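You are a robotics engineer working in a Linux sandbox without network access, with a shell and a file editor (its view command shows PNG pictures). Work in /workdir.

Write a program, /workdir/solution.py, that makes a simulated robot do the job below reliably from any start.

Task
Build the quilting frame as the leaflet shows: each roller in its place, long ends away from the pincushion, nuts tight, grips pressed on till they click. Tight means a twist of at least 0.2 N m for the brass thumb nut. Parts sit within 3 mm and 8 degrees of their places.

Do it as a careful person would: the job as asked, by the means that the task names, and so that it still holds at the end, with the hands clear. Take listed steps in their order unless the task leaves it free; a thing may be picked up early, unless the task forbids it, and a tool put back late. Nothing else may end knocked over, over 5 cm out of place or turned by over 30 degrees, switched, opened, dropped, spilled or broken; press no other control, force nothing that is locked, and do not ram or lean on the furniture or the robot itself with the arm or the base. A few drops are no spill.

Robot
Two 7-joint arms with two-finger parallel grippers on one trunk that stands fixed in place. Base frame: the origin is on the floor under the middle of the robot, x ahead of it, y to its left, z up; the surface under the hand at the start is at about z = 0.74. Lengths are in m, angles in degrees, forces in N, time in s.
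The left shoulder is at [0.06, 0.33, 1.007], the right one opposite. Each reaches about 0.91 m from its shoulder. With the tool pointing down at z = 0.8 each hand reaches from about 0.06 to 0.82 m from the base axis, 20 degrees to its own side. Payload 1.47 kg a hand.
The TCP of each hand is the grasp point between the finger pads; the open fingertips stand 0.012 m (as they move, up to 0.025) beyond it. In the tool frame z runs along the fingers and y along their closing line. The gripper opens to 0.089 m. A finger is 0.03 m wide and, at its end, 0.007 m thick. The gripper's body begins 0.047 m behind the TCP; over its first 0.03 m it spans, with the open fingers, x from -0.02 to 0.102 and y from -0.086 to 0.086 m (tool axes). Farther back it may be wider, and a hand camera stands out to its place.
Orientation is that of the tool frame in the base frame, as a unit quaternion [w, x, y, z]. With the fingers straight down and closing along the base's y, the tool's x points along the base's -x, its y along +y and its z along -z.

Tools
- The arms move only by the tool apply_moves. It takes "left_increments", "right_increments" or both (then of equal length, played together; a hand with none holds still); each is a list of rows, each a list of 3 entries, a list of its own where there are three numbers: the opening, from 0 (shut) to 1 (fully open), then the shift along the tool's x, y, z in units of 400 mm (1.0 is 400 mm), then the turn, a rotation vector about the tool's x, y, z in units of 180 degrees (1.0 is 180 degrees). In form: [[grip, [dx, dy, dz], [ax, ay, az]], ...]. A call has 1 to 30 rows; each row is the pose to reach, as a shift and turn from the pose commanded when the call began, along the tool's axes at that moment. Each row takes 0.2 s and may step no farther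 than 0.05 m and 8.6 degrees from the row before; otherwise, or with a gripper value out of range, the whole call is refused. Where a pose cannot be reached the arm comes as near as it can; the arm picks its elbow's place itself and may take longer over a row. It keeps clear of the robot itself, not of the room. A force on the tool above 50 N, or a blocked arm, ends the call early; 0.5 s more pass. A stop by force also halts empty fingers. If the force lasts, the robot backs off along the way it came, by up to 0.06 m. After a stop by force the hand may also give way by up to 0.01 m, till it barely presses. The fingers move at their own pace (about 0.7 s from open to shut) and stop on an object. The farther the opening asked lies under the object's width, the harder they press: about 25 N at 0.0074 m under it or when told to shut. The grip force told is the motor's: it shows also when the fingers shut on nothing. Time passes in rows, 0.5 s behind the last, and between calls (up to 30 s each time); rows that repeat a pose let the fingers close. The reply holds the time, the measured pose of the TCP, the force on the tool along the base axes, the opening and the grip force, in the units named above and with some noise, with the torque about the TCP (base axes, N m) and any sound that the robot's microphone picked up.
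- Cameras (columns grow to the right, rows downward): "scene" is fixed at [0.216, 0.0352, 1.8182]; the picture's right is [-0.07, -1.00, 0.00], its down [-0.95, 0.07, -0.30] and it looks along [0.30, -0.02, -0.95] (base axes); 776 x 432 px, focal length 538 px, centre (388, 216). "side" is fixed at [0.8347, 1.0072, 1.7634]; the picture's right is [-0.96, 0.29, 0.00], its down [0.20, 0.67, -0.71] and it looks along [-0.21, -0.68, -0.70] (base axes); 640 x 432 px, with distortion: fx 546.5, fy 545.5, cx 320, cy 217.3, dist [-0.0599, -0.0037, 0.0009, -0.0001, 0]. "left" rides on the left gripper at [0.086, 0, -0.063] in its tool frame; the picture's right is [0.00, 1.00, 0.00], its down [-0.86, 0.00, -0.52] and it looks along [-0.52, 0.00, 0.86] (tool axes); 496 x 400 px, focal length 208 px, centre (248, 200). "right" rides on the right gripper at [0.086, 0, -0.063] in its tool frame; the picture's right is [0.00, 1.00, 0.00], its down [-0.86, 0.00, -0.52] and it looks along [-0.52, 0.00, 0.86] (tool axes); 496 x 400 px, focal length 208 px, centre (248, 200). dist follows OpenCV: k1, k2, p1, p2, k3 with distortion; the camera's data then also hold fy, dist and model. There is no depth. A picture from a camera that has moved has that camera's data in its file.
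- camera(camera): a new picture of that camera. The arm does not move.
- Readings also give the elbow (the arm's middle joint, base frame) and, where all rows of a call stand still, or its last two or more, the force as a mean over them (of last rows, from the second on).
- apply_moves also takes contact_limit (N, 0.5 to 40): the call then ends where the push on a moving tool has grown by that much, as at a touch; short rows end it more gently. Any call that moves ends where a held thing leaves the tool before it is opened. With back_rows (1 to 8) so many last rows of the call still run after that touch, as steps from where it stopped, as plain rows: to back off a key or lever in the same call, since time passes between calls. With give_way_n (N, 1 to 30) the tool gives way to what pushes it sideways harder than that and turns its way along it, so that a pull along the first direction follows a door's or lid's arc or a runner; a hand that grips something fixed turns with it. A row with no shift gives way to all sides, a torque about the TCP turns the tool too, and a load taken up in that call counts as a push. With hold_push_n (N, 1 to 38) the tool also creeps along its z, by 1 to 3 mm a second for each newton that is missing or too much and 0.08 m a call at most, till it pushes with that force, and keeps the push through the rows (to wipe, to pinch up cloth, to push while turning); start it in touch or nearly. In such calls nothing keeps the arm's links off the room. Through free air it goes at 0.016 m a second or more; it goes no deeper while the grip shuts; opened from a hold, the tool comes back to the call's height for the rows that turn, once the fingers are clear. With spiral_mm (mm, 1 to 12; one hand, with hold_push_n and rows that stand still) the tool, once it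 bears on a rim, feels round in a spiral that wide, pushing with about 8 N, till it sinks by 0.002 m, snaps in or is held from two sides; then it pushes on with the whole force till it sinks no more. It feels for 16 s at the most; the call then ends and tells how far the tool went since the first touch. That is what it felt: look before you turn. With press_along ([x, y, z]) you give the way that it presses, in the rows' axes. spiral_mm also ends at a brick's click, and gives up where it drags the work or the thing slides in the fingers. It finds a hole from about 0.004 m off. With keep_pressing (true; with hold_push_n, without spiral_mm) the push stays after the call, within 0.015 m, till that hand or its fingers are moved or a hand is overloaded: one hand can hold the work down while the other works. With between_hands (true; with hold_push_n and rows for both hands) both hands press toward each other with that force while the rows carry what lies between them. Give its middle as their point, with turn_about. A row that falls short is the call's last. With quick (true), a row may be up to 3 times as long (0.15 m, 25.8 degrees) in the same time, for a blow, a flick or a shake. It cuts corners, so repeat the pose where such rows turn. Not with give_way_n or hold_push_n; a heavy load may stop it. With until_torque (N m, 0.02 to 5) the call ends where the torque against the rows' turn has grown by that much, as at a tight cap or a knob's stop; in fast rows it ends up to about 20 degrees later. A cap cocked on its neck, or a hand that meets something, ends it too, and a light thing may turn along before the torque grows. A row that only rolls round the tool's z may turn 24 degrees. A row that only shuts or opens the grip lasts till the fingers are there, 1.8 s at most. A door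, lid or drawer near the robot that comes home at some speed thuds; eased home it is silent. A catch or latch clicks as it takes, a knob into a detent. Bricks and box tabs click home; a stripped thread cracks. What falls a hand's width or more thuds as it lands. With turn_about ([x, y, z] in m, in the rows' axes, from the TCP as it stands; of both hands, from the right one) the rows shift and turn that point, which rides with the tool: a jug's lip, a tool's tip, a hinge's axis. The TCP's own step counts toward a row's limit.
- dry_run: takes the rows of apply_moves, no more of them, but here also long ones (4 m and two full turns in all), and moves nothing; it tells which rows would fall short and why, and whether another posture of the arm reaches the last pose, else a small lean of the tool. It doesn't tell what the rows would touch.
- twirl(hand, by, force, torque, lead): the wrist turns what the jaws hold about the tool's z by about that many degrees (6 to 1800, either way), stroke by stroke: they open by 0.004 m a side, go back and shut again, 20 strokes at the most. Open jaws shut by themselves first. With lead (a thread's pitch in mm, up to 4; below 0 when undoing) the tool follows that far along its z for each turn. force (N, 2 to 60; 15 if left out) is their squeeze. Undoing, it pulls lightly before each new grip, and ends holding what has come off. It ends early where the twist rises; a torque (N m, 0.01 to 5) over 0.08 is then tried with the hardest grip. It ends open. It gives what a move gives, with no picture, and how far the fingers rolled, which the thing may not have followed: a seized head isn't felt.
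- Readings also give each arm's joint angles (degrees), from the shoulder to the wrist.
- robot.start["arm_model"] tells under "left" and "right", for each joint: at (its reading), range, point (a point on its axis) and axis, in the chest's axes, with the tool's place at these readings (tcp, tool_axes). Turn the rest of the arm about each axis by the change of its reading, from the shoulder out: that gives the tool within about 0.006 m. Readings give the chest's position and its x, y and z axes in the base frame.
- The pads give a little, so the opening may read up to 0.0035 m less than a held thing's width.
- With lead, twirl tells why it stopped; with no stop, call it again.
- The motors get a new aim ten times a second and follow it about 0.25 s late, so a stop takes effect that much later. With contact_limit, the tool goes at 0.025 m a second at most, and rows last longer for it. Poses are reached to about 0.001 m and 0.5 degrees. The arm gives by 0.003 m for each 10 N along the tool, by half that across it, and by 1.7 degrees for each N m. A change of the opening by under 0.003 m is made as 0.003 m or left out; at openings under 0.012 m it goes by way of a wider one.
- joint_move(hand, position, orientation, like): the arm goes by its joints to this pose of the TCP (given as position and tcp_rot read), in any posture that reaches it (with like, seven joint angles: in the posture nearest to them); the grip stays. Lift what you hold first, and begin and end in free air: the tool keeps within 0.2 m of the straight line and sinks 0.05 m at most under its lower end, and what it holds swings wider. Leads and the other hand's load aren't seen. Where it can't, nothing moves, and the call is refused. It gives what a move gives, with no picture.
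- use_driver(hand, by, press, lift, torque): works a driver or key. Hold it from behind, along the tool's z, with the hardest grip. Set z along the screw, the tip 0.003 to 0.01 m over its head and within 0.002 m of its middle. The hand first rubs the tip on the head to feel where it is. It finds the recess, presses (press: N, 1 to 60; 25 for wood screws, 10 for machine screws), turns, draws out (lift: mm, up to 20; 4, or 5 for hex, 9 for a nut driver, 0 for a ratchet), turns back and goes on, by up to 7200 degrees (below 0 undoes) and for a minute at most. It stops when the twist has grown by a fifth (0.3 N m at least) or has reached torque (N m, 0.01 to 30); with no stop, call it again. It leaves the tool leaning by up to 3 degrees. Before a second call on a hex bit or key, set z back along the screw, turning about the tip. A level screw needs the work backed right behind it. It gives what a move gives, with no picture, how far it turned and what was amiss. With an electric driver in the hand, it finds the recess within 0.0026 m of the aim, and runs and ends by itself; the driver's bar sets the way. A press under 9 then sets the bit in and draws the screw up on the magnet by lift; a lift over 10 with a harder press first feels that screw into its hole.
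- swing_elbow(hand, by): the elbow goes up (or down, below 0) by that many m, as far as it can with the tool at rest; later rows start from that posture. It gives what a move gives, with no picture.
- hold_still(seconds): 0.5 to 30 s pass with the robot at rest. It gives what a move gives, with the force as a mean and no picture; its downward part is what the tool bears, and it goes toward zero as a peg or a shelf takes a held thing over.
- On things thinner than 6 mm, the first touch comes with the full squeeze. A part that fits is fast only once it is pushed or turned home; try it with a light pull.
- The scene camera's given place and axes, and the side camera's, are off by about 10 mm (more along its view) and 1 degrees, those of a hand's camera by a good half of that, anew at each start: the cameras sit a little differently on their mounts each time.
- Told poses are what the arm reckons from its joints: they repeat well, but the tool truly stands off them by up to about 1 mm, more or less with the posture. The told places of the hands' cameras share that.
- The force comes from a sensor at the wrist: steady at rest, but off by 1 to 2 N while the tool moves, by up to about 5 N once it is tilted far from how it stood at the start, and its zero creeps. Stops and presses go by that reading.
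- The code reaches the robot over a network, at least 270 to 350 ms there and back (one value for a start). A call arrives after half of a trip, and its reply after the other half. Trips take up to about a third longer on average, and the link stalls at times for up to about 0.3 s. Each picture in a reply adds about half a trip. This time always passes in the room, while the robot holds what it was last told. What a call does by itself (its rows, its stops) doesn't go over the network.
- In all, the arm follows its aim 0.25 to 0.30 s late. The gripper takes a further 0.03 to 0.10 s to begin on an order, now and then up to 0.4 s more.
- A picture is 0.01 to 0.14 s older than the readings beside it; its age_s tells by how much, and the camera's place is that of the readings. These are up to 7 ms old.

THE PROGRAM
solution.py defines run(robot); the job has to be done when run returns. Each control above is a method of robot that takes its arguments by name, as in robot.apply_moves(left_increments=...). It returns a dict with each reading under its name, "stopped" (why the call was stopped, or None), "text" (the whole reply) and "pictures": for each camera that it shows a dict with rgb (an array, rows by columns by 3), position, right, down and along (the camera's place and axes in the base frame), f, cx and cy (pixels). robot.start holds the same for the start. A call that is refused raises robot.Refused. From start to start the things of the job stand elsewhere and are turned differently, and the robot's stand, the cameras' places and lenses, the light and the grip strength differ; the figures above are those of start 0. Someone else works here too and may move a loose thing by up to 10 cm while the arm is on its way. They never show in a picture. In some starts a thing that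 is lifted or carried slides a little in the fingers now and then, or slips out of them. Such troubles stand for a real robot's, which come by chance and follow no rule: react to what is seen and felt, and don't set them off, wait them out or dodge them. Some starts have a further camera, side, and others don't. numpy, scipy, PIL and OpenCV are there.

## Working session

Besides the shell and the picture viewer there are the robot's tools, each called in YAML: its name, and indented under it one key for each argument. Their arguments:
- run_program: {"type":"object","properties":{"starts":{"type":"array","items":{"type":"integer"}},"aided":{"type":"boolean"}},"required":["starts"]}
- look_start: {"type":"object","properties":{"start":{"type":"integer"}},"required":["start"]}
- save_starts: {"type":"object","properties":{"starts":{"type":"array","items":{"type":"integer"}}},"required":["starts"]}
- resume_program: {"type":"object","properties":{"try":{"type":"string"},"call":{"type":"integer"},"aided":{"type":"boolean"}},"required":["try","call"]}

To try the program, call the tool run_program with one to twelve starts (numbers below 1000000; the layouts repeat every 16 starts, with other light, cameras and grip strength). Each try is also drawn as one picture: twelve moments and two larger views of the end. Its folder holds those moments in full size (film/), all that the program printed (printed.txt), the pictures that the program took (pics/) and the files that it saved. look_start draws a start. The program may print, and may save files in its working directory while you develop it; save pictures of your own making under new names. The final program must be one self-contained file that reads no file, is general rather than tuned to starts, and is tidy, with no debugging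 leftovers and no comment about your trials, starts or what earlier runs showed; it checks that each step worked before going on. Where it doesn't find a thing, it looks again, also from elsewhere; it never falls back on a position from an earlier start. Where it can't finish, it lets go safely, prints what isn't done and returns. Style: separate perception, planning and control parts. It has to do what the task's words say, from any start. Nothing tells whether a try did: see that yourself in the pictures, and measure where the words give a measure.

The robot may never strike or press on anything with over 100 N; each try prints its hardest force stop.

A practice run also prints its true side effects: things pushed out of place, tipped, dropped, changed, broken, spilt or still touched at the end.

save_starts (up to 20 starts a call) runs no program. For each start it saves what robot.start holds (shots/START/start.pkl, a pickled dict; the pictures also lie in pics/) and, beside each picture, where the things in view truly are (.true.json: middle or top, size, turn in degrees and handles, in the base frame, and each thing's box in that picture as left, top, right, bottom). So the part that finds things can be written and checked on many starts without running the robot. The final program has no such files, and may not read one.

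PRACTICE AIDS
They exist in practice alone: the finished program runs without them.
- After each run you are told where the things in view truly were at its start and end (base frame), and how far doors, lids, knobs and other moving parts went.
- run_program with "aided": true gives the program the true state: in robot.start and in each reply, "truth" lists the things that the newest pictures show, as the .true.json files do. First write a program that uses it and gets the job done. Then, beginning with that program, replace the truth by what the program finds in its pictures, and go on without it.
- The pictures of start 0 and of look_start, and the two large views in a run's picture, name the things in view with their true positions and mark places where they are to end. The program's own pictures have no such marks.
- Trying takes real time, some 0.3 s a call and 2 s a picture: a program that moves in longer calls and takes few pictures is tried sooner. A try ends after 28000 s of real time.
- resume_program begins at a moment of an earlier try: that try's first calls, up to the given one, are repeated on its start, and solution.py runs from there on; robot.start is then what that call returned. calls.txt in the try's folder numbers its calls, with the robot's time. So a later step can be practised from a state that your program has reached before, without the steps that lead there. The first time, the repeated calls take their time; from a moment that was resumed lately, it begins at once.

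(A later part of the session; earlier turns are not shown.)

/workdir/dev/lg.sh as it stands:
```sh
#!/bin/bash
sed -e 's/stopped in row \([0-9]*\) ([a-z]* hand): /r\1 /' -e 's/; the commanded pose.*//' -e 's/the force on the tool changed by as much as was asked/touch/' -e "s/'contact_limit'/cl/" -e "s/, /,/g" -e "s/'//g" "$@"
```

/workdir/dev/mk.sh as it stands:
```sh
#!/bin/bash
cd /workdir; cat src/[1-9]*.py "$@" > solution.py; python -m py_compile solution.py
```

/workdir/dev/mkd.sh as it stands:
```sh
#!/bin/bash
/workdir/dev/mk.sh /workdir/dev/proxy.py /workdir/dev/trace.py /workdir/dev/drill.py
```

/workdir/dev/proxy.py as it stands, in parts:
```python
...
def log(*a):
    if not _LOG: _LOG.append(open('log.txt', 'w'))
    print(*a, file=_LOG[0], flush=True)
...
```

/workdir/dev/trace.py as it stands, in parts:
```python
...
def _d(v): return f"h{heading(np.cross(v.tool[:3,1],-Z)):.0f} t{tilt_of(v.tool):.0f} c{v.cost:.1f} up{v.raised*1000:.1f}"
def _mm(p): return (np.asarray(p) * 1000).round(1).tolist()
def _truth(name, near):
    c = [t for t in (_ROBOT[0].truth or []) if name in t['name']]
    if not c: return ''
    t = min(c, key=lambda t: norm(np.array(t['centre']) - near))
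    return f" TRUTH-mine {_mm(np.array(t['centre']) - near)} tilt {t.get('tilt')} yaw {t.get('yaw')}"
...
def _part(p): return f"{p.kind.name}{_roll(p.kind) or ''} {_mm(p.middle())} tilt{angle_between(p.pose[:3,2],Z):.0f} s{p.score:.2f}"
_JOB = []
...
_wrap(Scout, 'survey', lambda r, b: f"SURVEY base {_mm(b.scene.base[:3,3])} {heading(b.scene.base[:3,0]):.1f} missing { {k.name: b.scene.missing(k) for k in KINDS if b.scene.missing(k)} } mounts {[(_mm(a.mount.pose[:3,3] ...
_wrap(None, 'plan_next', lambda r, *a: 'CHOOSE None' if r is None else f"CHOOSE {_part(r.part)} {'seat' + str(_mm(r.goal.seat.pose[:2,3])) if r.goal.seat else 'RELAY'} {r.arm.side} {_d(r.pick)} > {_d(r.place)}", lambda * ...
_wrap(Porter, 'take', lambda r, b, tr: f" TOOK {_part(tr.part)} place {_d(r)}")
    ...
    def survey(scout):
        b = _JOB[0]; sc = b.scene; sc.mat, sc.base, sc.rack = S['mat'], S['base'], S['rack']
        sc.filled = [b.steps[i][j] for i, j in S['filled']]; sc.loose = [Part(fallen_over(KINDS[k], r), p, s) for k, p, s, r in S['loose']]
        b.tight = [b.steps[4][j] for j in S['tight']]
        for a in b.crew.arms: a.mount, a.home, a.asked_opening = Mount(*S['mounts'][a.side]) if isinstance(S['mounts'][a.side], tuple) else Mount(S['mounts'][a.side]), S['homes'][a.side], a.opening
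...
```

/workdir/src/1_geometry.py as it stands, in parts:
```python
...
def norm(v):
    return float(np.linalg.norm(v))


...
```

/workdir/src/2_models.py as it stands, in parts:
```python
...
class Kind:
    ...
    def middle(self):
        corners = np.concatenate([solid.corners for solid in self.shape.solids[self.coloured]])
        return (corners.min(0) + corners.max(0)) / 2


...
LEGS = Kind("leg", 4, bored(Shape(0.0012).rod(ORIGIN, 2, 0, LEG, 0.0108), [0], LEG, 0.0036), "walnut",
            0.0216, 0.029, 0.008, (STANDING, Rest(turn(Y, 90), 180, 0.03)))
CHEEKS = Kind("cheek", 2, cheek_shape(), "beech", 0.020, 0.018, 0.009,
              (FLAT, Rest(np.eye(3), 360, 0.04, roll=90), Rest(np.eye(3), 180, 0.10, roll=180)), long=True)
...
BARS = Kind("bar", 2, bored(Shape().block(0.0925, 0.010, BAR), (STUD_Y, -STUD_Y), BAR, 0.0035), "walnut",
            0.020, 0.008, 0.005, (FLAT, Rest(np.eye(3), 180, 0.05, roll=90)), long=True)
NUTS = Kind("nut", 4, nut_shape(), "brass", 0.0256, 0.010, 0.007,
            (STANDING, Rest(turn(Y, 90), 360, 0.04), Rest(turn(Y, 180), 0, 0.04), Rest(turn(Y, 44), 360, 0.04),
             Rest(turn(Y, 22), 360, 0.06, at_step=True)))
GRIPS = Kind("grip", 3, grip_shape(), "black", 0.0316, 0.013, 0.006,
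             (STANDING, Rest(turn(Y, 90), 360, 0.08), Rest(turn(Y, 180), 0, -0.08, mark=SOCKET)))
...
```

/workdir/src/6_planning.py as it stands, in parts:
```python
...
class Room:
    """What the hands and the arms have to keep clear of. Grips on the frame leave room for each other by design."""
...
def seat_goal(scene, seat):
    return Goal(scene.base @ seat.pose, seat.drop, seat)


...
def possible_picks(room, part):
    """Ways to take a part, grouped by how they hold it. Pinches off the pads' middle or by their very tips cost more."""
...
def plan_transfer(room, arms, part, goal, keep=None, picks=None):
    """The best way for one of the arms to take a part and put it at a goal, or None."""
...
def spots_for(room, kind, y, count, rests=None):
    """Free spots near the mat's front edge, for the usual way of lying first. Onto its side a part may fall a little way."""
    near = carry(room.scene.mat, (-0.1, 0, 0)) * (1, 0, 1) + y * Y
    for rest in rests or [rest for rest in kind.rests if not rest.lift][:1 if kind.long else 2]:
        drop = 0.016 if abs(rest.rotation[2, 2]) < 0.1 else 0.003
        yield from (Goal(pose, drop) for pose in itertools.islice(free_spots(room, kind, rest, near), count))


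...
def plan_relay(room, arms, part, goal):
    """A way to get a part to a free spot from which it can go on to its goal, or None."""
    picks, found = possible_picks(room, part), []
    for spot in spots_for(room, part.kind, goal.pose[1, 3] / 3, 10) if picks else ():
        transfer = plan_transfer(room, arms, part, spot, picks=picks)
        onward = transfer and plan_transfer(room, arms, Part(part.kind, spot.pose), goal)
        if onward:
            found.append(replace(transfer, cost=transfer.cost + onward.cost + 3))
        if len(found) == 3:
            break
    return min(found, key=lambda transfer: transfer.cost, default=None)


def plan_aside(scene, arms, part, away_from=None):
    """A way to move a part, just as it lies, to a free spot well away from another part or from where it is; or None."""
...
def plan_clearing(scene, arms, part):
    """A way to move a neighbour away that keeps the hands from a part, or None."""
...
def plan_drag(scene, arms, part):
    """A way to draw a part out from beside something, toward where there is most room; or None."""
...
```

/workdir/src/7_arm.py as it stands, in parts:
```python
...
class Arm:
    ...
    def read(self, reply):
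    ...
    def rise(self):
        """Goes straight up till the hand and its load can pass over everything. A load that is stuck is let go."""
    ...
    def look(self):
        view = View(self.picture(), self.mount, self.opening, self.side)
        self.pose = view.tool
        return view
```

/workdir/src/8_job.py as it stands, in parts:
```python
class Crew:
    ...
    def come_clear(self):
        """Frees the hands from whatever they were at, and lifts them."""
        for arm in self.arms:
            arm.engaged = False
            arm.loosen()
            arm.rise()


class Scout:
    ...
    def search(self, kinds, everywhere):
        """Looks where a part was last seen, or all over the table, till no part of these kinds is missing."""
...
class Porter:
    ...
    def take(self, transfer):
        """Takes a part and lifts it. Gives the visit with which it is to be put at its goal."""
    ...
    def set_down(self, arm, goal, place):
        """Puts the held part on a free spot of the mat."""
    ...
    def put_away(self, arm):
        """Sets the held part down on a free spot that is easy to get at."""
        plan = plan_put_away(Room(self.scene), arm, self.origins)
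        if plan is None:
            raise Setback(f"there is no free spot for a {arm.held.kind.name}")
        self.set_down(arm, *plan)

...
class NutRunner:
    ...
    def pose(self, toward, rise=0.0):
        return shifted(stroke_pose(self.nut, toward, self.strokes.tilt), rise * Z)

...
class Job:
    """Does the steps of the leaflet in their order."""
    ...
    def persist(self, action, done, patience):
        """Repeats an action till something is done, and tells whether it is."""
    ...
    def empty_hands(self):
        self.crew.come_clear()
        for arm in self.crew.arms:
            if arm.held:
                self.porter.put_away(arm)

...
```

```bash
cd /workdir; sed -i 's|goal.pose\[1, 3\] / 3, 10) if picks|goal.pose[1, 3] / 3, 12 if part.kind.long else 40) if picks|' src/6_planning.py; (python3 dev/drops.py "[88]+list(range(150,300,2))" > /tmp/d0.txt & python3 dev/drops.py "[65]+list(range(151,300,2))" > /tmp/d1.txt; wait); cat /tmp/d0.txt /tmp/d1.txt | grep -c FAIL;  cat /tmp/d0.txt /tmp/d1.txt | grep "FAIL\|D:\|nut/2\|[0-9][0-9]s$" | cut -c1-250
```

```text
0
88 nut/2 at [549. 167.] by fixture: D:nut h180 t-12 c7.4 up0 dr0 | T:nut h171 t-24 c4.3 up5 dr13 | ok h90 t-24 c1.4 up0 11s
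160 grip/1 at [550.  67.] by fixture: D:grip h180 t0 c1.6 up0 dr0 | ok h134 t-14 c6.0 up0 1s
184 leg/1 at [440.  88.] by fixture: T:leg h55 t70 c24.7 up20 dr0 | ok h-30 t0 c0.6 up0 13s
192 leg/1 at [539. 160.] by fixture: T:leg h-135 t-19 c9.3 up6 dr0 | ok h0 t10 c0.7 up0 13s
206 nut/2 at [558.  83.] by grip: D:nut h-135 t-12 c7.8 up0 dr0 | T:grip h-90 t0 c2.5 up0 dr0 | T:nut h-173 t-24 c6.1 up5 dr13 | ok h90 t-24 c2.1 up0 18s
212 leg/1 at [440. 173.] by fixture: T:leg h139 t-19 c10.2 up6 dr0 | ok h-60 t-0 c0.7 up0 14s
216 leg/1 at [449. 161.] by fixture: D:leg h-0 t12 c2.9 up0 dr0 | ok h-85 t-24 c4.5 up2 3s
218 nut/3 at [599.  51.] by fixture: D:nut h-0 t12 c6.4 up0 dr0 | T:pincushion h-135 t-14 c2.9 up0 dr0 | ok h47 t55 c5.8 up0 2s
222 bar/1 at [454. 136.] by fixture: D:bar h180 t-12 c3.0 up0 dr0 | ok h-91 t-15 c3.1 up0 1s
230 nut/2 at [451. 183.] by fixture: T:nut h-12 t-0 c17.4 up7 dr0 | T:nut h-87 t-24 c3.6 up5 dr14 | ok h90 t-24 c2.6 up0 19s
236 leg/1 at [490. 238.] by fixture: T:leg h-160 t-24 c6.8 up8 dr0 | ok h-0 t0 c0.6 up0 12s
250 nut/1 at [458. 225.] by fixture: D:nut h45 t0 c1.3 up0 dr0 | D:nut h150 t0 c1.5 up0 dr0 | ok h66 t-24 c2.2 up0 2s
252 nut/2 at [337.   2.] by grip: T:nut h150 t-24 c6.3 up5 dr16 | ok h90 t-24 c5.6 up0 7s
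258 leg/1 at [490. 213.] by fixture: T:leg h-158 t-19 c9.1 up6 dr0 | ok h-45 t-0 c0.6 up0 16s
260 nut/1 at [504. 192.] by fixture: D:nut h-150 t-12 c9.0 up0 dr0 | T:nut h-178 t-14 c1.7 up0 dr0 | ok h-90 t-24 c1.4 up0 4s
276 nut/1 at [597.  40.] by fixture: D:nut h-0 t12 c4.9 up0 dr0 | T:nut h44 t55 c5.9 up0 dr0 | ok h-90 t-24 c1.4 up0 3s
284 nut/2 at [560. 294.] by grip: T:nut h-73 t-24 c10.3 up5 dr13 | ok h90 t-24 c1.7 up0 8s
286 leg/1 at [437. 144.] by fixture: T:leg h60 t-19 c6.1 up7 dr3 | ok h-90 t0 c0.8 up0 14s
290 nut/2 at [ 360. -114.] by grip: T:nut h-76 t-24 c23.6 up9 dr13 | ok h-90 t-19 c3.4 up2 3s
65 nut/2 at [548. 189.] by fixture: D:nut h180 t-12 c7.0 up0 dr0 | T:nut h178 t-24 c4.5 up5 dr14 | ok h90 t-24 c2.1 up0 5s
157 nut/2 at [465. 225.] by fixture: T:nut h105 t-24 c5.0 up5 dr14 | ok h90 t-24 c2.6 up0 9s
159 nut/2 at [456. 223.] by fixture: T:nut h108 t-24 c5.2 up5 dr15 | ok h90 t-24 c2.8 up0 10s
181 nut/1 at [598.  73.] by fixture: D:nut h180 t0 c2.5 up0 dr0 | ok h93 t-24 c3.5 up0 1s
233 leg/1 at [404. 131.] by nut: D:leg h45 t0 c1.1 up0 dr0 | ok h-24 t-24 c1.9 up1 3s
237 nut/2 at [447.  40.] by fixture: T:nut h-7 t-24 c3.3 up5 dr13 | ok h90 t-24 c1.8 up0 12s
249 leg/1 at [449.  75.] by fixture: D:leg h-0 t0 c1.1 up0 dr0 | ok h-88 t-19 c4.7 up4 3s
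263 nut/1 at [503. 117.] by fixture: D:nut h-165 t0 c1.6 up0 dr0 | ok h132 t-24 c4.0 up5 1s
283 nut/1 at [447.  41.] by fixture: D:nut h165 t-12 c3.0 up0 dr0 | D:nut h165 t0 c3.3 up0 dr0 | D:nut h90 t0 c2.0 up0 dr0 | T:nut h67 t0 c8.1 up2 dr0 | ok h90 t-24 c1.6 up0 4s
291 leg/1 at [454. 324.] by fixture: D:leg h45 t0 c1.6 up0 dr0 | ok h-176 t-14 c10.5 up4 3s
295 leg/1 at [413. 216.] by nut: ok h57 t70 c30.7 up21 12s
299 leg/1 at [501.  -5.] by fixture: T:leg h161 t-19 c9.5 up6 dr0 | ok h-30 t-0 c0.7 up0 16s
```

```bash
cd /workdir; cat dev/proxy.py dev/drill.py; tail -3 runs/026_start132/calls.txt; grep -n "#43[0-6] \|#42[5-9] " runs/026_start132/log.txt | cut -c1-160
```

```text
# ---------------------------------------------------------------- dev only
import pickle as _pk, time as _tm, os as _os
np.set_printoptions(precision=4, suppress=True, linewidth=170)
_LOG = []
def log(*a):
    if not _LOG: _LOG.append(open('log.txt', 'w'))
    print(*a, file=_LOG[0], flush=True)
class Proxy:
    def __init__(s, r):
        s.r = r; s.start = r.start; s.Refused = r.Refused; s.n = 0; s.t = 0; s.truth = r.start.get('truth'); s.verbose = True; s.openings = {k: r.start.get(k + '_opening') for k in ('left', 'right')}
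    def __getattr__(s, name):
        f = getattr(s.r, name)
        def call(**k):
            s.n += 1
            try: d = f(**k)
            except s.Refused as e:
                log(f'  #{s.n} {name} REFUSED {e}', np.round(k.get('like', [])).tolist(), np.round(k.get('position', []), 3).tolist()); raise
            if name == 'camera':
                P = d['pictures'][k['camera']]
                _pk.dump(dict({a: (np.asarray(b) if a == 'rgb' else b) for a, b in dict(P).items()}, truth=d.get('truth'), opening=s.openings.get(k['camera'])), open(f'p{s.n:04d}_{k["camera"]}.pkl', 'wb'))
                s.truth = d.get('truth')
                if s.verbose: log(f'  #{s.n} camera {k["camera"]}', *[l for l in d['text'].split('\n') if 'sound' in l or 'click' in l or 'thud' in l])
            elif name != 'dry_run':
                sides = [k['hand']] if 'hand' in k else [x for x in ('left', 'right') if x + '_increments' in k] or ['left', 'right']
                s.t = d['t']
                for x in ('left', 'right'): s.openings[x] = d[x + '_opening']
                extra = ' | '.join(l for l in d['text'].split('\n') if not l.startswith(('truth', ' ', '{', '[', 't:', 'left_', 'right_', 'chest', 'stopped', 'left joints allow', 'right joints allow')))[:400]
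                opts = {a: (round(b, 3) if isinstance(b, float) else b) for a, b in k.items() if 'increments' not in a and a not in ('hand', 'position', 'orientation', 'like', 'press_along', 'turn_about')}
                for x in sides:
                    log(f'  #{s.n} t={d["t"]:.1f} {name[:5]} {x[0]} {len(k.get(x + "_increments", [])) or ""} {opts or ""} p={(np.array(d[x + "_position"]) * 1000).round(1).tolist()} o={d[x + "_opening"] * 1000:.1f} g={d[x + "_grasp_force"]} F={d[x + "_ft_force"]} T={d[x + "_torque"]}', 'STOP ' + str(d['stopped']) if d['stopped'] else '', extra, np.round(d[x + '_joint angles']).astype(int).tolist() if name == 'joint_move' else '')
            return d
        return call


_START = int(_os.getcwd().split('start')[-1]) if 'start' in _os.getcwd() else 0
def _drill(job):
    _JOB.append(job)
    rng = np.random.default_rng(_START)
    job.scout.survey()
    scene, arms = job.scene, job.crew.arms
    kinds = [CHEEKS, NUTS, ROLLERS[_START % 3], BARS, GRIPS, PINCUSHION, LEGS, CHEEKS, NUTS, ROLLERS[(_START + 1) % 3]]
    k0 = (_START // 16) % 7
    for kind in kinds[k0:] + kinds[:k0]:
        if _ROBOT[0].t > 1250: break
        seats = [s for ss in job.steps for s in ss if s.kind is kind]; st = {}
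        def drop():
            tr = job.next_transfer(seats); job.porter.take(tr); arm = tr.arm
            if arm.held.kind.upright is not kind: return job.porter.put_away(arm)
            axis = (arm.pose @ arm.held.pose)[:3, 0] if kind.long else turn(Z, rng.uniform(0, 360)) @ X
            angle = rng.choice([-1, 1]) * rng.uniform(25, 40) if kind in (CHEEKS, BARS) else rng.uniform(-30, 30)
            arm.move(shifted(turned(arm.pose, turn(axis, angle), carry(arm.pose, arm.held.middle())), 0.01 * Z), wait=2)
            scene.last_seen = carry(arm.pose, arm.held.middle()); arm.held = None
            st['others'] = [p.middle() for p in scene.loose if p.kind.upright is kind]
            log('DRILL DROP', kind.name, _mm(scene.last_seen), round(angle))
            arm.shift(unit((scene.base[:3, 3] - arm.pose[:3, 3]) * (1, 1, 0)) * rng.uniform(0.005, 0.05), step=0.012, opening=FULL_OPENING, wait=5)
        if not job.persist(drop, lambda: 'others' in st, 3): log('DRILL NO DROP', kind.name); job.empty_hands(); continue
        def target():
            mine = [p for p in scene.loose if p.kind.upright is kind and all(norm(p.middle() - m) > 0.012 for m in st['others'])]
            return mine[0] if mine else None
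        def recover():
            job.scout.search({kind}, False)
            if target() is None: job.scout.search({kind}, True)
            part = target()
            if part is None: raise Impasse('drill: not found')
            log(_save(), 'DRILL FOUND', _part(part), _truth(kind.name.split()[-1], part.middle()))
            room, goal = Room(scene, part), seat_goal(scene, seats[0])
            tr = plan_transfer(room, arms, part, goal) or plan_relay(room, arms, part, goal) or plan_clearing(scene, arms, part)
            if tr is None:
                scene.last_seen = part.middle(); scene.loose.remove(part); raise Impasse('drill: no plan')
            log(f"DRILL PLAN {_part(tr.part)} {'seat' if tr.goal.seat else 'RELAY'} {tr.arm.side} {_d(tr.pick)} > {_d(tr.place)}")
            place = job.porter.take(tr)
            if place.onward: job.porter.hand_over(tr.arm, place)
            elif tr.goal.seat:
                held_pose(tr.arm.look(), tr.arm.held); job.porter.put_away(tr.arm); st['ok'] = 1
            else:
                job.porter.set_down(tr.arm, tr.goal, place)
                if tr.part is not part and tr.part.kind.upright is kind: st['others'].append(scene.loose[-1].middle())
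        t0 = _ROBOT[0].t
        log('DRILL', 'OK' if job.persist(recover, lambda: 'ok' in st, 6) else 'FAILED', kind.name, round(_ROBOT[0].t - t0))
        with contextlib.suppress(Setback): job.empty_hands()
if _START >= 900000: Job.build = _drill

_EXP = []
def _nut_experiment(b):
    b.approach(); b.run_down()
    near = lambda: _truth('nut', b.nut + 0.0075 * Z)
    c = [t for t in _ROBOT[0].truth if 'nut' in t['name'] and norm(np.array(t['centre']) - b.nut) < 0.02]
    if not _EXP and b.strokes.tilt == 0 and c:
        _EXP.append(1); log('EXP start', near())
        for tq in (0.12, 0.22, 0.26, 0.30, 0.36, 0.5, 2):
            s = b.swivel(b.strokes.first - 70, 0, 4, until_torque=tq); went = b.strokes.first - b.toward; b.swivel(b.toward, STROKE_OPENING, 4); b.arm.look()
            log('EXP', tq, s, round(went), near()); b.swivel(b.strokes.first, STROKE_OPENING, 0)
        b.swivel(b.strokes.middle, STROKE_OPENING, 0)
        for tq in (0.25, 0.4):
            b.arm.call('twirl', hand=b.arm.side, by=90, torque=tq); b.arm.look(); log('EXP twirl', tq, near())
        b.arm.asked_opening = b.arm.opening
    else:
        b.swivel(max(b.strokes.last, b.toward - 70), 0, 4); b.swivel(b.toward, STROKE_OPENING, 4)
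    b.arm.shift(0.03 * Z, step=0.01, wait=2); b.scene.track_frame(b.arm.look())
if 800000 <= _START < 900000: NutRunner.run = _nut_experiment
457 900.6 s camera
458 903.1 s apply_moves
459 906.1 s joint_move
639:  #425 t=835.6 apply l 6  p=[516.0, 268.0, 807.7] o=45.2 g=0.1 F=[-0.3, -0.1, -1.0] T=[0.02, -0.03, -0.01]   
642:  #426 t=838.1 apply l 6  p=[515.5, 267.8, 918.2] o=45.2 g=0.0 F=[0.1, -0.6, -0.6] T=[0.1, 0.02, -0.03]   
643:  #427 t=839.9 apply l 2  p=[515.8, 267.7, 918.1] o=88.7 g=0.0 F=[0.3, -0.6, -0.7] T=[0.1, 0.06, -0.03]   
644:  #428 t=842.2 joint l   p=[329.9, 420.0, 1080.5] o=88.7 g=0.0 F=[-0.1, -0.4, -0.8] T=[0.06, -0.05, 0.01]   [1, -48, -14, 138, -9, 79, -8]
645:  #429 t=846.5 joint r   p=[581.4, 72.7, 918.8] o=88.4 g=0.0 F=[-1.0, -0.2, 0.2] T=[-0.01, -0.04, 0.02]   [37, 26, 13, 111, -110, 52, 134]
646:  #430 camera right
647:  #431 t=849.4 apply r 7  p=[581.5, 71.2, 815.5] o=88.4 g=0.0 F=[-0.8, -0.2, 0.5] T=[0.0, 0.0, 0.02]   
648:  #432 camera right
651:  #433 t=852.5 apply r 5  p=[581.7, 72.1, 913.8] o=88.4 g=0.0 F=[-1.0, -0.4, 0.4] T=[0.01, -0.02, 0.03]   
655:  #434 t=857.4 joint r   p=[330.1, -259.7, 1079.6] o=88.4 g=0.1 F=[-0.4, -0.3, 0.8] T=[0.04, -0.05, 0.01]   [-52, -68, 34, 136, 37, 96, -28]
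656:  #435 t=860.6 joint l   p=[676.2, 257.9, 907.1] o=88.7 g=0.0 F=[0.2, 0.1, -0.9] T=[-0.02, -0.02, -0.01]   [11, 20, -4, 108, -2, 32, 9]
657:  #436 camera left
```

```bash
cd /workdir; python3 - <<'E'
s=open('dev/drill.py').read()
s=s[:s.index('_EXP = []')]
s=s.replace("tr = plan_transfer(room, arms, part, goal) or plan_relay(room, arms, part, goal) or plan_clearing(scene, arms, part)","tr = plan_transfer(room, arms, part, goal) or plan_relay(room, arms, part, goal) or plan_clearing(scene, arms, part) or plan_aside(scene, arms, part) or plan_drag(scene, arms, part)")
s=s.replace("""            log(f"DRILL PLAN""","""            if isinstance(tr, Drag): log('DRILL DRAG', _d(tr.pick)); return job.porter.drag(tr)
            log(f"DRILL PLAN""")
s+='''

def _drag_drill(job):
    _JOB.append(job); job.scout.survey()
    scene, arms = job.scene, job.crew.arms
    def drag(kind, near=None):
        job.scout.search({kind}, False)
        parts = sorted((p for p in scene.loose if p.kind.upright is kind), key=lambda p: norm(p.middle() - (near if near is not None else scene.mat[:3, 3])))
        tr = plan_drag(scene, arms, parts[0]); at = parts[0].middle()
        log('DRAG', _part(parts[0]), tr and _d(tr.pick), tr and _mm(tr.goal.pose[:3, 3] - tr.part.pose[:3, 3]))
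        try:
            job.porter.drag(tr)
        except Setback as e: log('DRAG SETBACK', e); job.crew.come_clear()
        tr.arm.look(); log('DRAGGED', _truth(kind.name.split()[-1], at))
        return at
    def flip(kind):
        job.scout.search({kind}, False)
        part = min((p for p in scene.loose if p.kind is kind and p.pose[2, 2] > 0.9), key=lambda p: abs(p.middle()[1] - 0.1))
        for rest, drop in ((kind.rests[1], 0.016), (kind.rests[2], 0.010)):
            room = Room(scene, part); picks = possible_picks(room, part)
            spots = (replace(s, drop=drop) for s in spots_for(room, kind, 0.1, 40, [rest]))
            tr = next(filter(None, (plan_transfer(room, arms, part, s, picks=picks) for s in spots)), None)
            if tr is None: return log('FLIP none')
            job.porter.set_down(tr.arm, tr.goal, job.porter.take(tr)); part = scene.loose[-1]
            tr.arm.rise(); tr.arm.look(); log('FLIPPED', _d(tr.pick), _d(tr.place), _truth(kind.name, part.middle()))
        seats = [s for ss in job.steps for s in ss if s.kind is kind]; st = {}
        others = [p for p in scene.loose if p.kind is kind and p is not part]
        def back():
            job.scout.search({kind}, False)
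            part = [p for p in scene.loose if p.kind is kind and all(norm(p.middle() - o.middle()) > 0.012 for o in others)][0]
            room, goal = Room(scene, part), seat_goal(scene, seats[0])
            tr = plan_transfer(room, arms, part, goal) or plan_relay(room, arms, part, goal) or plan_aside(scene, arms, part)
            log(f"BACK PLAN {_part(tr.part)} {'seat' if tr.goal.seat else 'RELAY'} {tr.arm.side} {_d(tr.pick)} > {_d(tr.place)}")
            place = job.porter.take(tr)
            if tr.goal.seat: job.porter.put_away(tr.arm); st['ok'] = 1
            else: job.porter.set_down(tr.arm, tr.goal, place)
            at = scene.loose[-1].middle(); tr.arm.rise(); tr.arm.look(); log('BACK', _truth(kind.name, at))
        log('BACK', job.persist(back, lambda: 'ok' in st, 7))
    todo = [lambda: drag(NUTS), lambda: drag(BARS), lambda: drag(GRIPS), lambda: drag(LEGS, drag(LEGS)), lambda: drag(CHEEKS)] if _START % 2 else [lambda: flip(NUTS), lambda: flip(GRIPS), lambda: flip(NUTS)]
    for f in todo:
        try: f()
        except Exception: log(_tb.format_exc()); job.empty_hands()
if 800000 <= _START < 900000: Job.build = _drag_drill
'''
open('dev/drill.py','w').write(s)
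s=open('dev/trace.py').read()
s=s.replace("{'seat' + str(_mm(r.goal.seat.pose[:2,3])) if r.goal.seat else 'RELAY'} {r.arm.side} {_d(r.pick)} > {_d(r.place)}","{'seat' + str(_mm(r.goal.seat.pose[:2,3])) if r.goal.seat else 'RELAY' if r.place else 'DRAG'} {r.arm.side} {_d(r.pick)} > {r.place and _d(r.place)}")
open('dev/trace.py','w').write(s)
E
dev/mkd.sh
```

```text
(no output)
```

run_program:
  starts: [800007,800009,800002,800012]
  aided: true

```text
start 800007: the program ran to its end; ended at 166 s after 71 calls; force stops 0; side effects: none; picture: runs/027_start800007/film.png
truly, at the start (base frame, m): quilting frame base middle [0.607, 0.138, 0.807], turned -90.0 degrees; round leg middle [0.362, 0.063, 0.75], turned -90.0 degrees; round leg middle [0.37, 0.243, 0.76], turned 90.0 degrees; round leg middle [0.417, 0.164, 0.766], turned -46.0 degrees; round leg middle [0.511, -0.055, 0.766], turned 65.0 degrees; notched cheek middle [0.597, -0.097, 0.763], turned -90.0 degrees; top bar middle [0.449, -0.203, 0.752], turned -91.0 degrees; notched cheek middle [0.597, -0.15, 0.763], turned -90.0 degrees; top bar middle [0.597, -0.256, 0.752], turned -90.0 degrees; cloth roller middle [0.567, 0.429, 0.767], turned 90.0 degrees; cloth roller middle [0.567, 0.369, 0.767], turned 90.0 degrees; cloth roller middle [0.567, 0.489, 0.767], turned 90.0 degrees; pincushion middle [0.582, -0.2, 0.765], turned -97.0 degrees; brass thumb nut middle [0.386, 0.332, 0.753], turned -74.0 degrees; brass thumb nut middle [0.373, 0.175, 0.748], turned 168.0 degrees; brass thumb nut middle [0.478, 0.213, 0.753], turned 58.0 degrees
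truly, at the end (base frame, m): quilting frame base middle [0.607, 0.138, 0.807], turned -90.0 degrees; round leg middle [0.362, 0.063, 0.75], turned -90.0 degrees; round leg middle [0.37, 0.243, 0.76], turned 90.0 degrees; round leg middle [0.435, 0.166, 0.766], turned -46.0 degrees; round leg middle [0.511, -0.055, 0.766], turned 65.0 degrees; notched cheek middle [0.615, -0.096, 0.763], turned -90.0 degrees; top bar middle [0.431, -0.192, 0.752], turned -90.0 degrees; notched cheek middle [0.597, -0.15, 0.763], turned -90.0 degrees; top bar middle [0.597, -0.256, 0.752], turned -90.0 degrees; cloth roller middle [0.567, 0.429, 0.767], turned 90.0 degrees; cloth roller middle [0.567, 0.369, 0.767], turned 90.0 degrees; cloth roller middle [0.567, 0.489, 0.767], turned 90.0 degrees; pincushion middle [0.582, -0.2, 0.765], turned -97.0 degrees; brass thumb nut middle [0.386, 0.332, 0.753], turned -74.0 degrees; brass thumb nut middle [0.373, 0.175, 0.748], turned 168.0 degrees; brass thumb nut middle [0.483, 0.23, 0.753], turned 58.0 degrees
Not done: a leg is not on, a leg is not on, a leg is not on, a leg is not on, a cheek is not on, a cheek is not on, a blue roller is not on, a white roller is not on, a green roller is not on, a bar is not on, a bar is not on, a nut is not on, a nut is not on, a nut is not on, a nut is not on, a grip is not on, a grip is not on, a grip is not on, a pincushion is not on, a nut is not tight, a nut is not tight, a nut is not tight, a nut is not tight.

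start 800009: the program ran to its end; ended at 155 s after 69 calls; force stops 0; side effects: none; picture: runs/027_start800009/film.png
truly, at the start (base frame, m): quilting frame base middle [0.657, 0.088, 0.807], turned -90.0 degrees; round leg middle [0.443, 0.184, 0.766], turned 105.0 degrees; round leg middle [0.511, 0.143, 0.766], turned -70.0 degrees; round leg middle [0.576, -0.187, 0.766], turned 39.0 degrees; round leg middle [0.515, 0.038, 0.766], turned -102.0 degrees; notched cheek middle [0.647, -0.147, 0.763], turned -90.0 degrees; top bar middle [0.647, -0.253, 0.752], turned -90.0 degrees; notched cheek middle [0.509, -0.186, 0.763], turned 175.0 degrees; top bar middle [0.604, -0.33, 0.752], turned 74.0 degrees; cloth roller middle [0.617, 0.379, 0.767], turned 90.0 degrees; cloth roller middle [0.617, 0.319, 0.767], turned 90.0 degrees; cloth roller middle [0.617, 0.439, 0.767], turned 90.0 degrees; pincushion middle [0.504, -0.012, 0.765], turned 17.0 degrees; brass thumb nut middle [0.423, 0.296, 0.748], turned 16.0 degrees; brass thumb nut middle [0.417, -0.06, 0.747], turned -1.0 degrees; brass thumb nut middle [0.462, 0.113, 0.753], turned 90.0 degrees
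truly, at the end (base frame, m): quilting frame base middle [0.657, 0.088, 0.807], turned -90.0 degrees; round leg middle [0.443, 0.184, 0.766], turned 105.0 degrees; round leg middle [0.511, 0.143, 0.766], turned -70.0 degrees; round leg middle [0.576, -0.187, 0.766], turned 39.0 degrees; round leg middle [0.533, 0.067, 0.756], turned -31.0 degrees; notched cheek middle [0.664, -0.147, 0.763], turned -90.0 degrees; top bar middle [0.665, -0.253, 0.752], turned -90.0 degrees; notched cheek middle [0.509, -0.186, 0.763], turned 175.0 degrees; top bar middle [0.604, -0.33, 0.752], turned 74.0 degrees; cloth roller middle [0.617, 0.379, 0.767], turned 90.0 degrees; cloth roller middle [0.617, 0.319, 0.767], turned 90.0 degrees; cloth roller middle [0.617, 0.439, 0.767], turned 90.0 degrees; pincushion middle [0.504, -0.012, 0.765], turned 17.0 degrees; brass thumb nut middle [0.424, 0.296, 0.748], turned 16.0 degrees; brass thumb nut middle [0.417, -0.06, 0.747], turned -1.0 degrees; brass thumb nut middle [0.467, 0.132, 0.753], turned 90.0 degrees
Not done: a leg is not on, a leg is not on, a leg is not on, a leg is not on, a cheek is not on, a cheek is not on, a blue roller is not on, a white roller is not on, a green roller is not on, a bar is not on, a bar is not on, a nut is not on, a nut is not on, a nut is not on, a nut is not on, a grip is not on, a grip is not on, a grip is not on, a pincushion is not on, a nut is not tight, a nut is not tight, a nut is not tight, a nut is not tight.

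start 800002: the program ran to its end; ended at 343 s after 163 calls; force stops 0; side effects: none; picture: runs/027_start800002/film.png
truly, at the start (base frame, m): quilting frame base middle [0.557, 0.088, 0.807], turned -90.0 degrees; round leg middle [0.431, 0.204, 0.766], turned -137.0 degrees; round leg middle [0.318, 0.08, 0.76], turned -101.0 degrees; round leg middle [0.406, -0.13, 0.766], turned -43.0 degrees; round leg middle [0.426, 0.099, 0.766], turned -175.0 degrees; notched cheek middle [0.547, -0.147, 0.763], turned -90.0 degrees; top bar middle [0.654, -0.242, 0.752], turned 95.0 degrees; notched cheek middle [0.547, -0.2, 0.763], turned -90.0 degrees; top bar middle [0.547, -0.306, 0.752], turned -90.0 degrees; cloth roller middle [0.517, 0.379, 0.767], turned 90.0 degrees; cloth roller middle [0.517, 0.319, 0.767], turned 90.0 degrees; cloth roller middle [0.517, 0.439, 0.767], turned 90.0 degrees; pincushion middle [0.414, -0.047, 0.765], turned -90.0 degrees; brass thumb nut middle [0.315, 0.287, 0.747], turned 0.0 degrees; brass thumb nut middle [0.356, 0.215, 0.753], turned -155.0 degrees; brass thumb nut middle [0.317, 0.131, 0.747], turned 4.0 degrees
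truly, at the end (base frame, m): quilting frame base middle [0.557, 0.088, 0.807], turned -90.0 degrees; round leg middle [0.431, 0.204, 0.766], turned -137.0 degrees; round leg middle [0.318, 0.08, 0.76], turned -101.0 degrees; round leg middle [0.379, -0.202, 0.766], turned -35.0 degrees; round leg middle [0.426, 0.099, 0.766], turned -175.0 degrees; notched cheek middle [0.547, -0.147, 0.763], turned -90.0 degrees; top bar middle [0.654, -0.242, 0.752], turned 95.0 degrees; notched cheek middle [0.547, -0.2, 0.763], turned -90.0 degrees; top bar middle [0.547, -0.306, 0.752], turned -90.0 degrees; cloth roller middle [0.517, 0.379, 0.767], turned 90.0 degrees; cloth roller middle [0.517, 0.319, 0.767], turned 90.0 degrees; cloth roller middle [0.517, 0.439, 0.767], turned 90.0 degrees; pincushion middle [0.414, -0.047, 0.765], turned -90.0 degrees; brass thumb nut middle [0.315, 0.287, 0.747], turned 0.0 degrees; brass thumb nut middle [0.356, 0.215, 0.753], turned -155.0 degrees; brass thumb nut middle [0.369, -0.118, 0.759], turned -90.0 degrees
Setback: the nut slipped out of the left hand.
Setback: the nut slipped out of the left hand.
Setback: a nut lies otherwise than it seemed.
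Setback: the hand met something over a nut.
Not done: a leg is not on, a leg is not on, a leg is not on, a leg is not on, a cheek is not on, a cheek is not on, a blue roller is not on, a white roller is not on, a green roller is not on, a bar is not on, a bar is not on, a nut is not on, a nut is not on, a nut is not on, a nut is not on, a grip is not on, a grip is not on, a grip is not on, a pincushion is not on, a nut is not tight, a nut is not tight, a nut is not tight, a nut is not tight.

start 800012: the program ran to its end; ended at 153 s after 73 calls; force stops 0; side effects: none; picture: runs/027_start800012/film.png
truly, at the start (base frame, m): quilting frame base middle [0.557, 0.138, 0.807], turned -90.0 degrees; round leg middle [0.417, 0.283, 0.766], turned -90.0 degrees; round leg middle [0.348, 0.098, 0.766], turned 92.0 degrees; round leg middle [0.413, 0.063, 0.766], turned -135.0 degrees; round leg middle [0.43, 0.168, 0.766], turned -178.0 degrees; notched cheek middle [0.53, -0.216, 0.763], turned 79.0 degrees; top bar middle [0.506, -0.057, 0.752], turned 88.0 degrees; notched cheek middle [0.609, -0.129, 0.763], turned -81.0 degrees; top bar middle [0.499, -0.289, 0.752], turned 98.0 degrees; cloth roller middle [0.517, 0.429, 0.767], turned 90.0 degrees; cloth roller middle [0.517, 0.369, 0.767], turned 90.0 degrees; cloth roller middle [0.517, 0.489, 0.767], turned 90.0 degrees; pincushion middle [0.414, 0.003, 0.765], turned -90.0 degrees; brass thumb nut middle [0.314, 0.306, 0.747], turned -79.0 degrees; brass thumb nut middle [0.38, 0.279, 0.753], turned 84.0 degrees; brass thumb nut middle [0.323, 0.372, 0.748], turned -143.0 degrees
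truly, at the end (base frame, m): quilting frame base middle [0.557, 0.138, 0.807], turned -90.0 degrees; round leg middle [0.417, 0.283, 0.766], turned -90.0 degrees; round leg middle [0.348, 0.098, 0.766], turned 92.0 degrees; round leg middle [0.413, 0.063, 0.766], turned -135.0 degrees; round leg middle [0.43, 0.168, 0.766], turned -178.0 degrees; notched cheek middle [0.53, -0.216, 0.763], turned 79.0 degrees; top bar middle [0.506, -0.057, 0.752], turned 88.0 degrees; notched cheek middle [0.609, -0.129, 0.763], turned -81.0 degrees; top bar middle [0.499, -0.289, 0.752], turned 98.0 degrees; cloth roller middle [0.517, 0.429, 0.767], turned 90.0 degrees; cloth roller middle [0.517, 0.369, 0.767], turned 90.0 degrees; cloth roller middle [0.517, 0.489, 0.767], turned 90.0 degrees; pincushion middle [0.414, 0.003, 0.765], turned -90.0 degrees; brass thumb nut middle [0.314, 0.306, 0.747], turned -79.0 degrees; brass thumb nut middle [0.38, 0.279, 0.753], turned 84.0 degrees; brass thumb nut middle [0.323, 0.372, 0.748], turned -143.0 degrees
Not done: a leg is not on, a leg is not on, a leg is not on, a leg is not on, a cheek is not on, a cheek is not on, a blue roller is not on, a white roller is not on, a green roller is not on, a bar is not on, a bar is not on, a nut is not on, a nut is not on, a nut is not on, a nut is not on, a grip is not on, a grip is not on, a grip is not on, a pincushion is not on, a nut is not tight, a nut is not tight, a nut is not tight, a nut is not tight.
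```

```bash
cd /workdir; for s in 800007 800009 800002 800012; do echo == $s; grep "^DRAG\|^FLIP\|^BACK\|PRINT Set\|Error\|Trace" runs/027_start$s/log.txt | cut -c1-200; done; grep -A12 -m1 "^DRAG " runs/027_start800007/log.txt | dev/lg.sh | cut -c1-220;  grep -A12 -m1 Traceback runs/027_start800012/log.txt
```

```text
== 800007
DRAG nut [478.0, 212.5, 753.1] tilt0 s0.80 h-15 t0 c4.1 up0.0 [6.5, 24.1, 0.0]
DRAGGED  TRUTH-mine [5.0, 17.5, -0.1] tilt 0 yaw 58.0
DRAG bar [449.6, -204.4, 750.8] tilt1 s0.84 h-30 t0 c1.7 up0.0 [-21.7, 12.5, 0.0]
DRAGGED  TRUTH-mine [-19.6, 12.4, 1.2] tilt 0 yaw -90.0
DRAG grip [407.5, -10.1, 756.9] tilt0 s0.86 h180 t0 c1.4 up0.0 [25.0, 0.0, 0.0]
DRAGGED 
DRAG leg [417.7, 164.1, 766.3] tilt0 s0.88 h0 t0 c1.2 up0.0 [25.0, 0.0, 0.0]
DRAGGED  TRUTH-mine [9.3, 0.9, -0.3] tilt 0 yaw -46.0
DRAG leg [427.9, 164.6, 765.9] tilt0 s0.82 h0 t0 c1.3 up0.0 [25.0, 0.0, 0.0]
DRAGGED  TRUTH-mine [7.1, 1.4, 0.1] tilt 0 yaw -46.0
DRAG cheek [597.4, -97.7, 763.0] tilt0 s0.83 h0 t0 c1.0 up0.0 [25.0, 0.0, 0.0]
DRAGGED  TRUTH-mine [17.6, 1.7, -0.0] tilt 0 yaw -90.0
== 800009
DRAG nut [462.5, 113.1, 753.3] tilt0 s0.79 h75 t0 c1.1 up0.0 [6.5, 24.1, 0.0]
DRAGGED  TRUTH-mine [4.5, 18.9, -0.3] tilt 0 yaw 90.0
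DRAG bar [647.2, -252.0, 752.0] tilt0 s0.92 h0 t0 c1.0 up0.0 [25.0, 0.0, 0.0]
DRAGGED  TRUTH-mine [17.8, -1.0, -0.0] tilt 0 yaw -90.0
DRAG grip [414.0, -1.4, 750.7] tilt0 s0.74 h105 t0 c1.2 up0.0 [-6.5, 24.1, 0.0]
DRAGGED 
DRAG leg [515.5, 38.4, 765.6] tilt0 s0.83 h60 t0 c1.0 up0.0 [12.5, 21.7, 0.0]
DRAGGED  TRUTH-mine [1.5, 1.6, 0.4] tilt 0 yaw -102.0
DRAG leg [516.6, 40.5, 766.0] tilt0 s0.81 h60 t0 c1.1 up0.0 [12.5, 21.7, 0.0]
DRAGGED  TRUTH-mine [16.4, 26.5, -10.0] tilt 90 yaw -31.0
DRAG cheek [647.1, -146.8, 763.1] tilt0 s0.83 h0 t0 c1.0 up0.0 [25.0, 0.0, 0.0]
DRAGGED  TRUTH-mine [16.9, -0.2, -0.1] tilt 0 yaw -90.0
== 800002
FLIPPED h0 t70 c16.7 up1.8 h-180 t-20 c2.0 up3.6  TRUTH-mine [-1.9, -0.8, 0.5] tilt 90 yaw -89.0
FLIPPED h0 t-19 c14.5 up3.7 h-15 t71 c10.4 up6.2  TRUTH-mine [0.4, -0.9, -0.6] tilt 180 yaw -26.0
BACK PLAN nut [406.6, 158.9, 753.6] tilt180 s0.00 RELAY left h-105 t-24 c3.9 up5.3 > h0 t66 c8.7 up13.3
PRINT Setback: the nut slipped out of the left hand.
BACK PLAN nut [407.3, 153.4, 753.3] tilt180 s0.74 RELAY left h-105 t-24 c4.3 up5.4 > h0 t66 c8.8 up13.4
PRINT Setback: the nut slipped out of the left hand.
BACK PLAN nut [407.9, 153.0, 753.4] tilt0 s0.73 seat left h-105 t-14 c1.6 up0.0 > h75 t-14 c0.5 up0.0
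PRINT Setback: a nut lies otherwise than it seemed.
BACK PLAN nut [408.3, 153.5, 752.8] tilt180 s0.73 RELAY left h90 t-24 c7.0 up6.0 > h0 t66 c8.8 up13.4
PRINT Setback: the hand met something over a nut.
BACK PLAN nut [407.6, 152.6, 752.6] tilt180 s0.73 RELAY left h-75 t-24 c7.3 up6.1 > h0 t66 c8.8 up13.4
BACK  TRUTH-mine [2.2, 2.2, 0.5] tilt 90 yaw 89.0
BACK PLAN nut [367.8, -121.2, 758.5] tilt90 s0.00 seat left h0 t-14 c1.3 up0.0 > h-90 t76 c5.9 up0.0
BACK  TRUTH-mine [1.2, 3.2, 0.5] tilt 90 yaw -90.0
BACK True
Traceback (most recent call last):
FLIPPED h-75 t-24 c17.1 up8.2 h0 t66 c13.4 up14.0  TRUTH-mine [-30.9, 116.2, -5.5] tilt 0 yaw -155.0
Traceback (most recent call last):
== 800012
FLIPPED h15 t70 c12.3 up1.9 h-0 t-20 c9.3 up15.1  TRUTH-mine [-26.2, 171.3, -5.5] tilt 0 yaw 84.0
FLIP none
FLIPPED h-120 t-24 c9.7 up3.7 h-0 t66 c15.8 up10.9 
FLIP none
FLIPPED h165 t-24 c10.1 up3.4 h-0 t66 c16.9 up13.4  TRUTH-mine [13.9, 231.2, -5.6] tilt 0 yaw 84.0
FLIP none
DRAG nut [478.0,212.5,753.1] tilt0 s0.80 h-15 t0 c4.1 up0.0 [6.5,24.1,0.0]
  #19 t=40.3 apply r 2  p=[420.6,-182.3,918.4] o=88.7 g=0.1 F=[0.1,0.2,0.0] T=[-0.04,0.01,0.0]   
  #20 t=42.4 joint r   p=[330.1,-260.2,1079.8] o=88.7 g=0.1 F=[0.1,0.2,0.0] T=[-0.02,0.02,0.0]   [-44,-64,32,137,33,92,-22]
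  #21 t=45.2 joint l   p=[476.3,208.9,933.2] o=88.7 g=0.1 F=[0.5,0.0,0.2] T=[-0.01,0.06,0.01]   [24,-5,-8,128,-1,57,2]
  #22 t=48.5 apply l 8  p=[477.4,207.8,808.7] o=0.0 g=19.7 F=[0.0,0.0,0.6] T=[0.01,0.0,0.01]   
  #23 t=52.2 apply l 16 {cl: 2} p=[476.9,207.6,785.3] o=0.0 g=19.4 F=[0.3,0.0,0.4] T=[0.0,0.03,0.01] STOP r14 touch
  #24 t=55.5 apply l 12 {hold_push_n: 3} p=[482.9,231.4,785.3] o=0.0 g=20.3 F=[-0.4,-1.9,3.1] T=[-0.02,0.01,0.01]   
  #25 t=57.8 apply l 7  p=[482.9,231.9,917.7] o=0.0 g=19.2 F=[0.1,0.0,0.1] T=[0.0,0.01,0.0]   
  #26 camera left
DRAGGED  TRUTH-mine [5.0,17.5,-0.1] tilt 0 yaw 58.0
DRAG bar [449.6,-204.4,750.8] tilt1 s0.84 h-30 t0 c1.7 up0.0 [-21.7,12.5,0.0]
  #27 t=60.5 apply l 2  p=[483.1,231.7,917.6] o=88.7 g=0.0 F=[0.1,0.0,0.2] T=[-0.01,0.01,0.0]   
  #28 t=62.7 joint l   p=[329.4,419.9,1079.9] o=88.7 g=0.1 F=[0.2,-0.3,0.4] T=[0.04,0.04,0.01]   [1,-49,-14,139,-9,79,-8]
```

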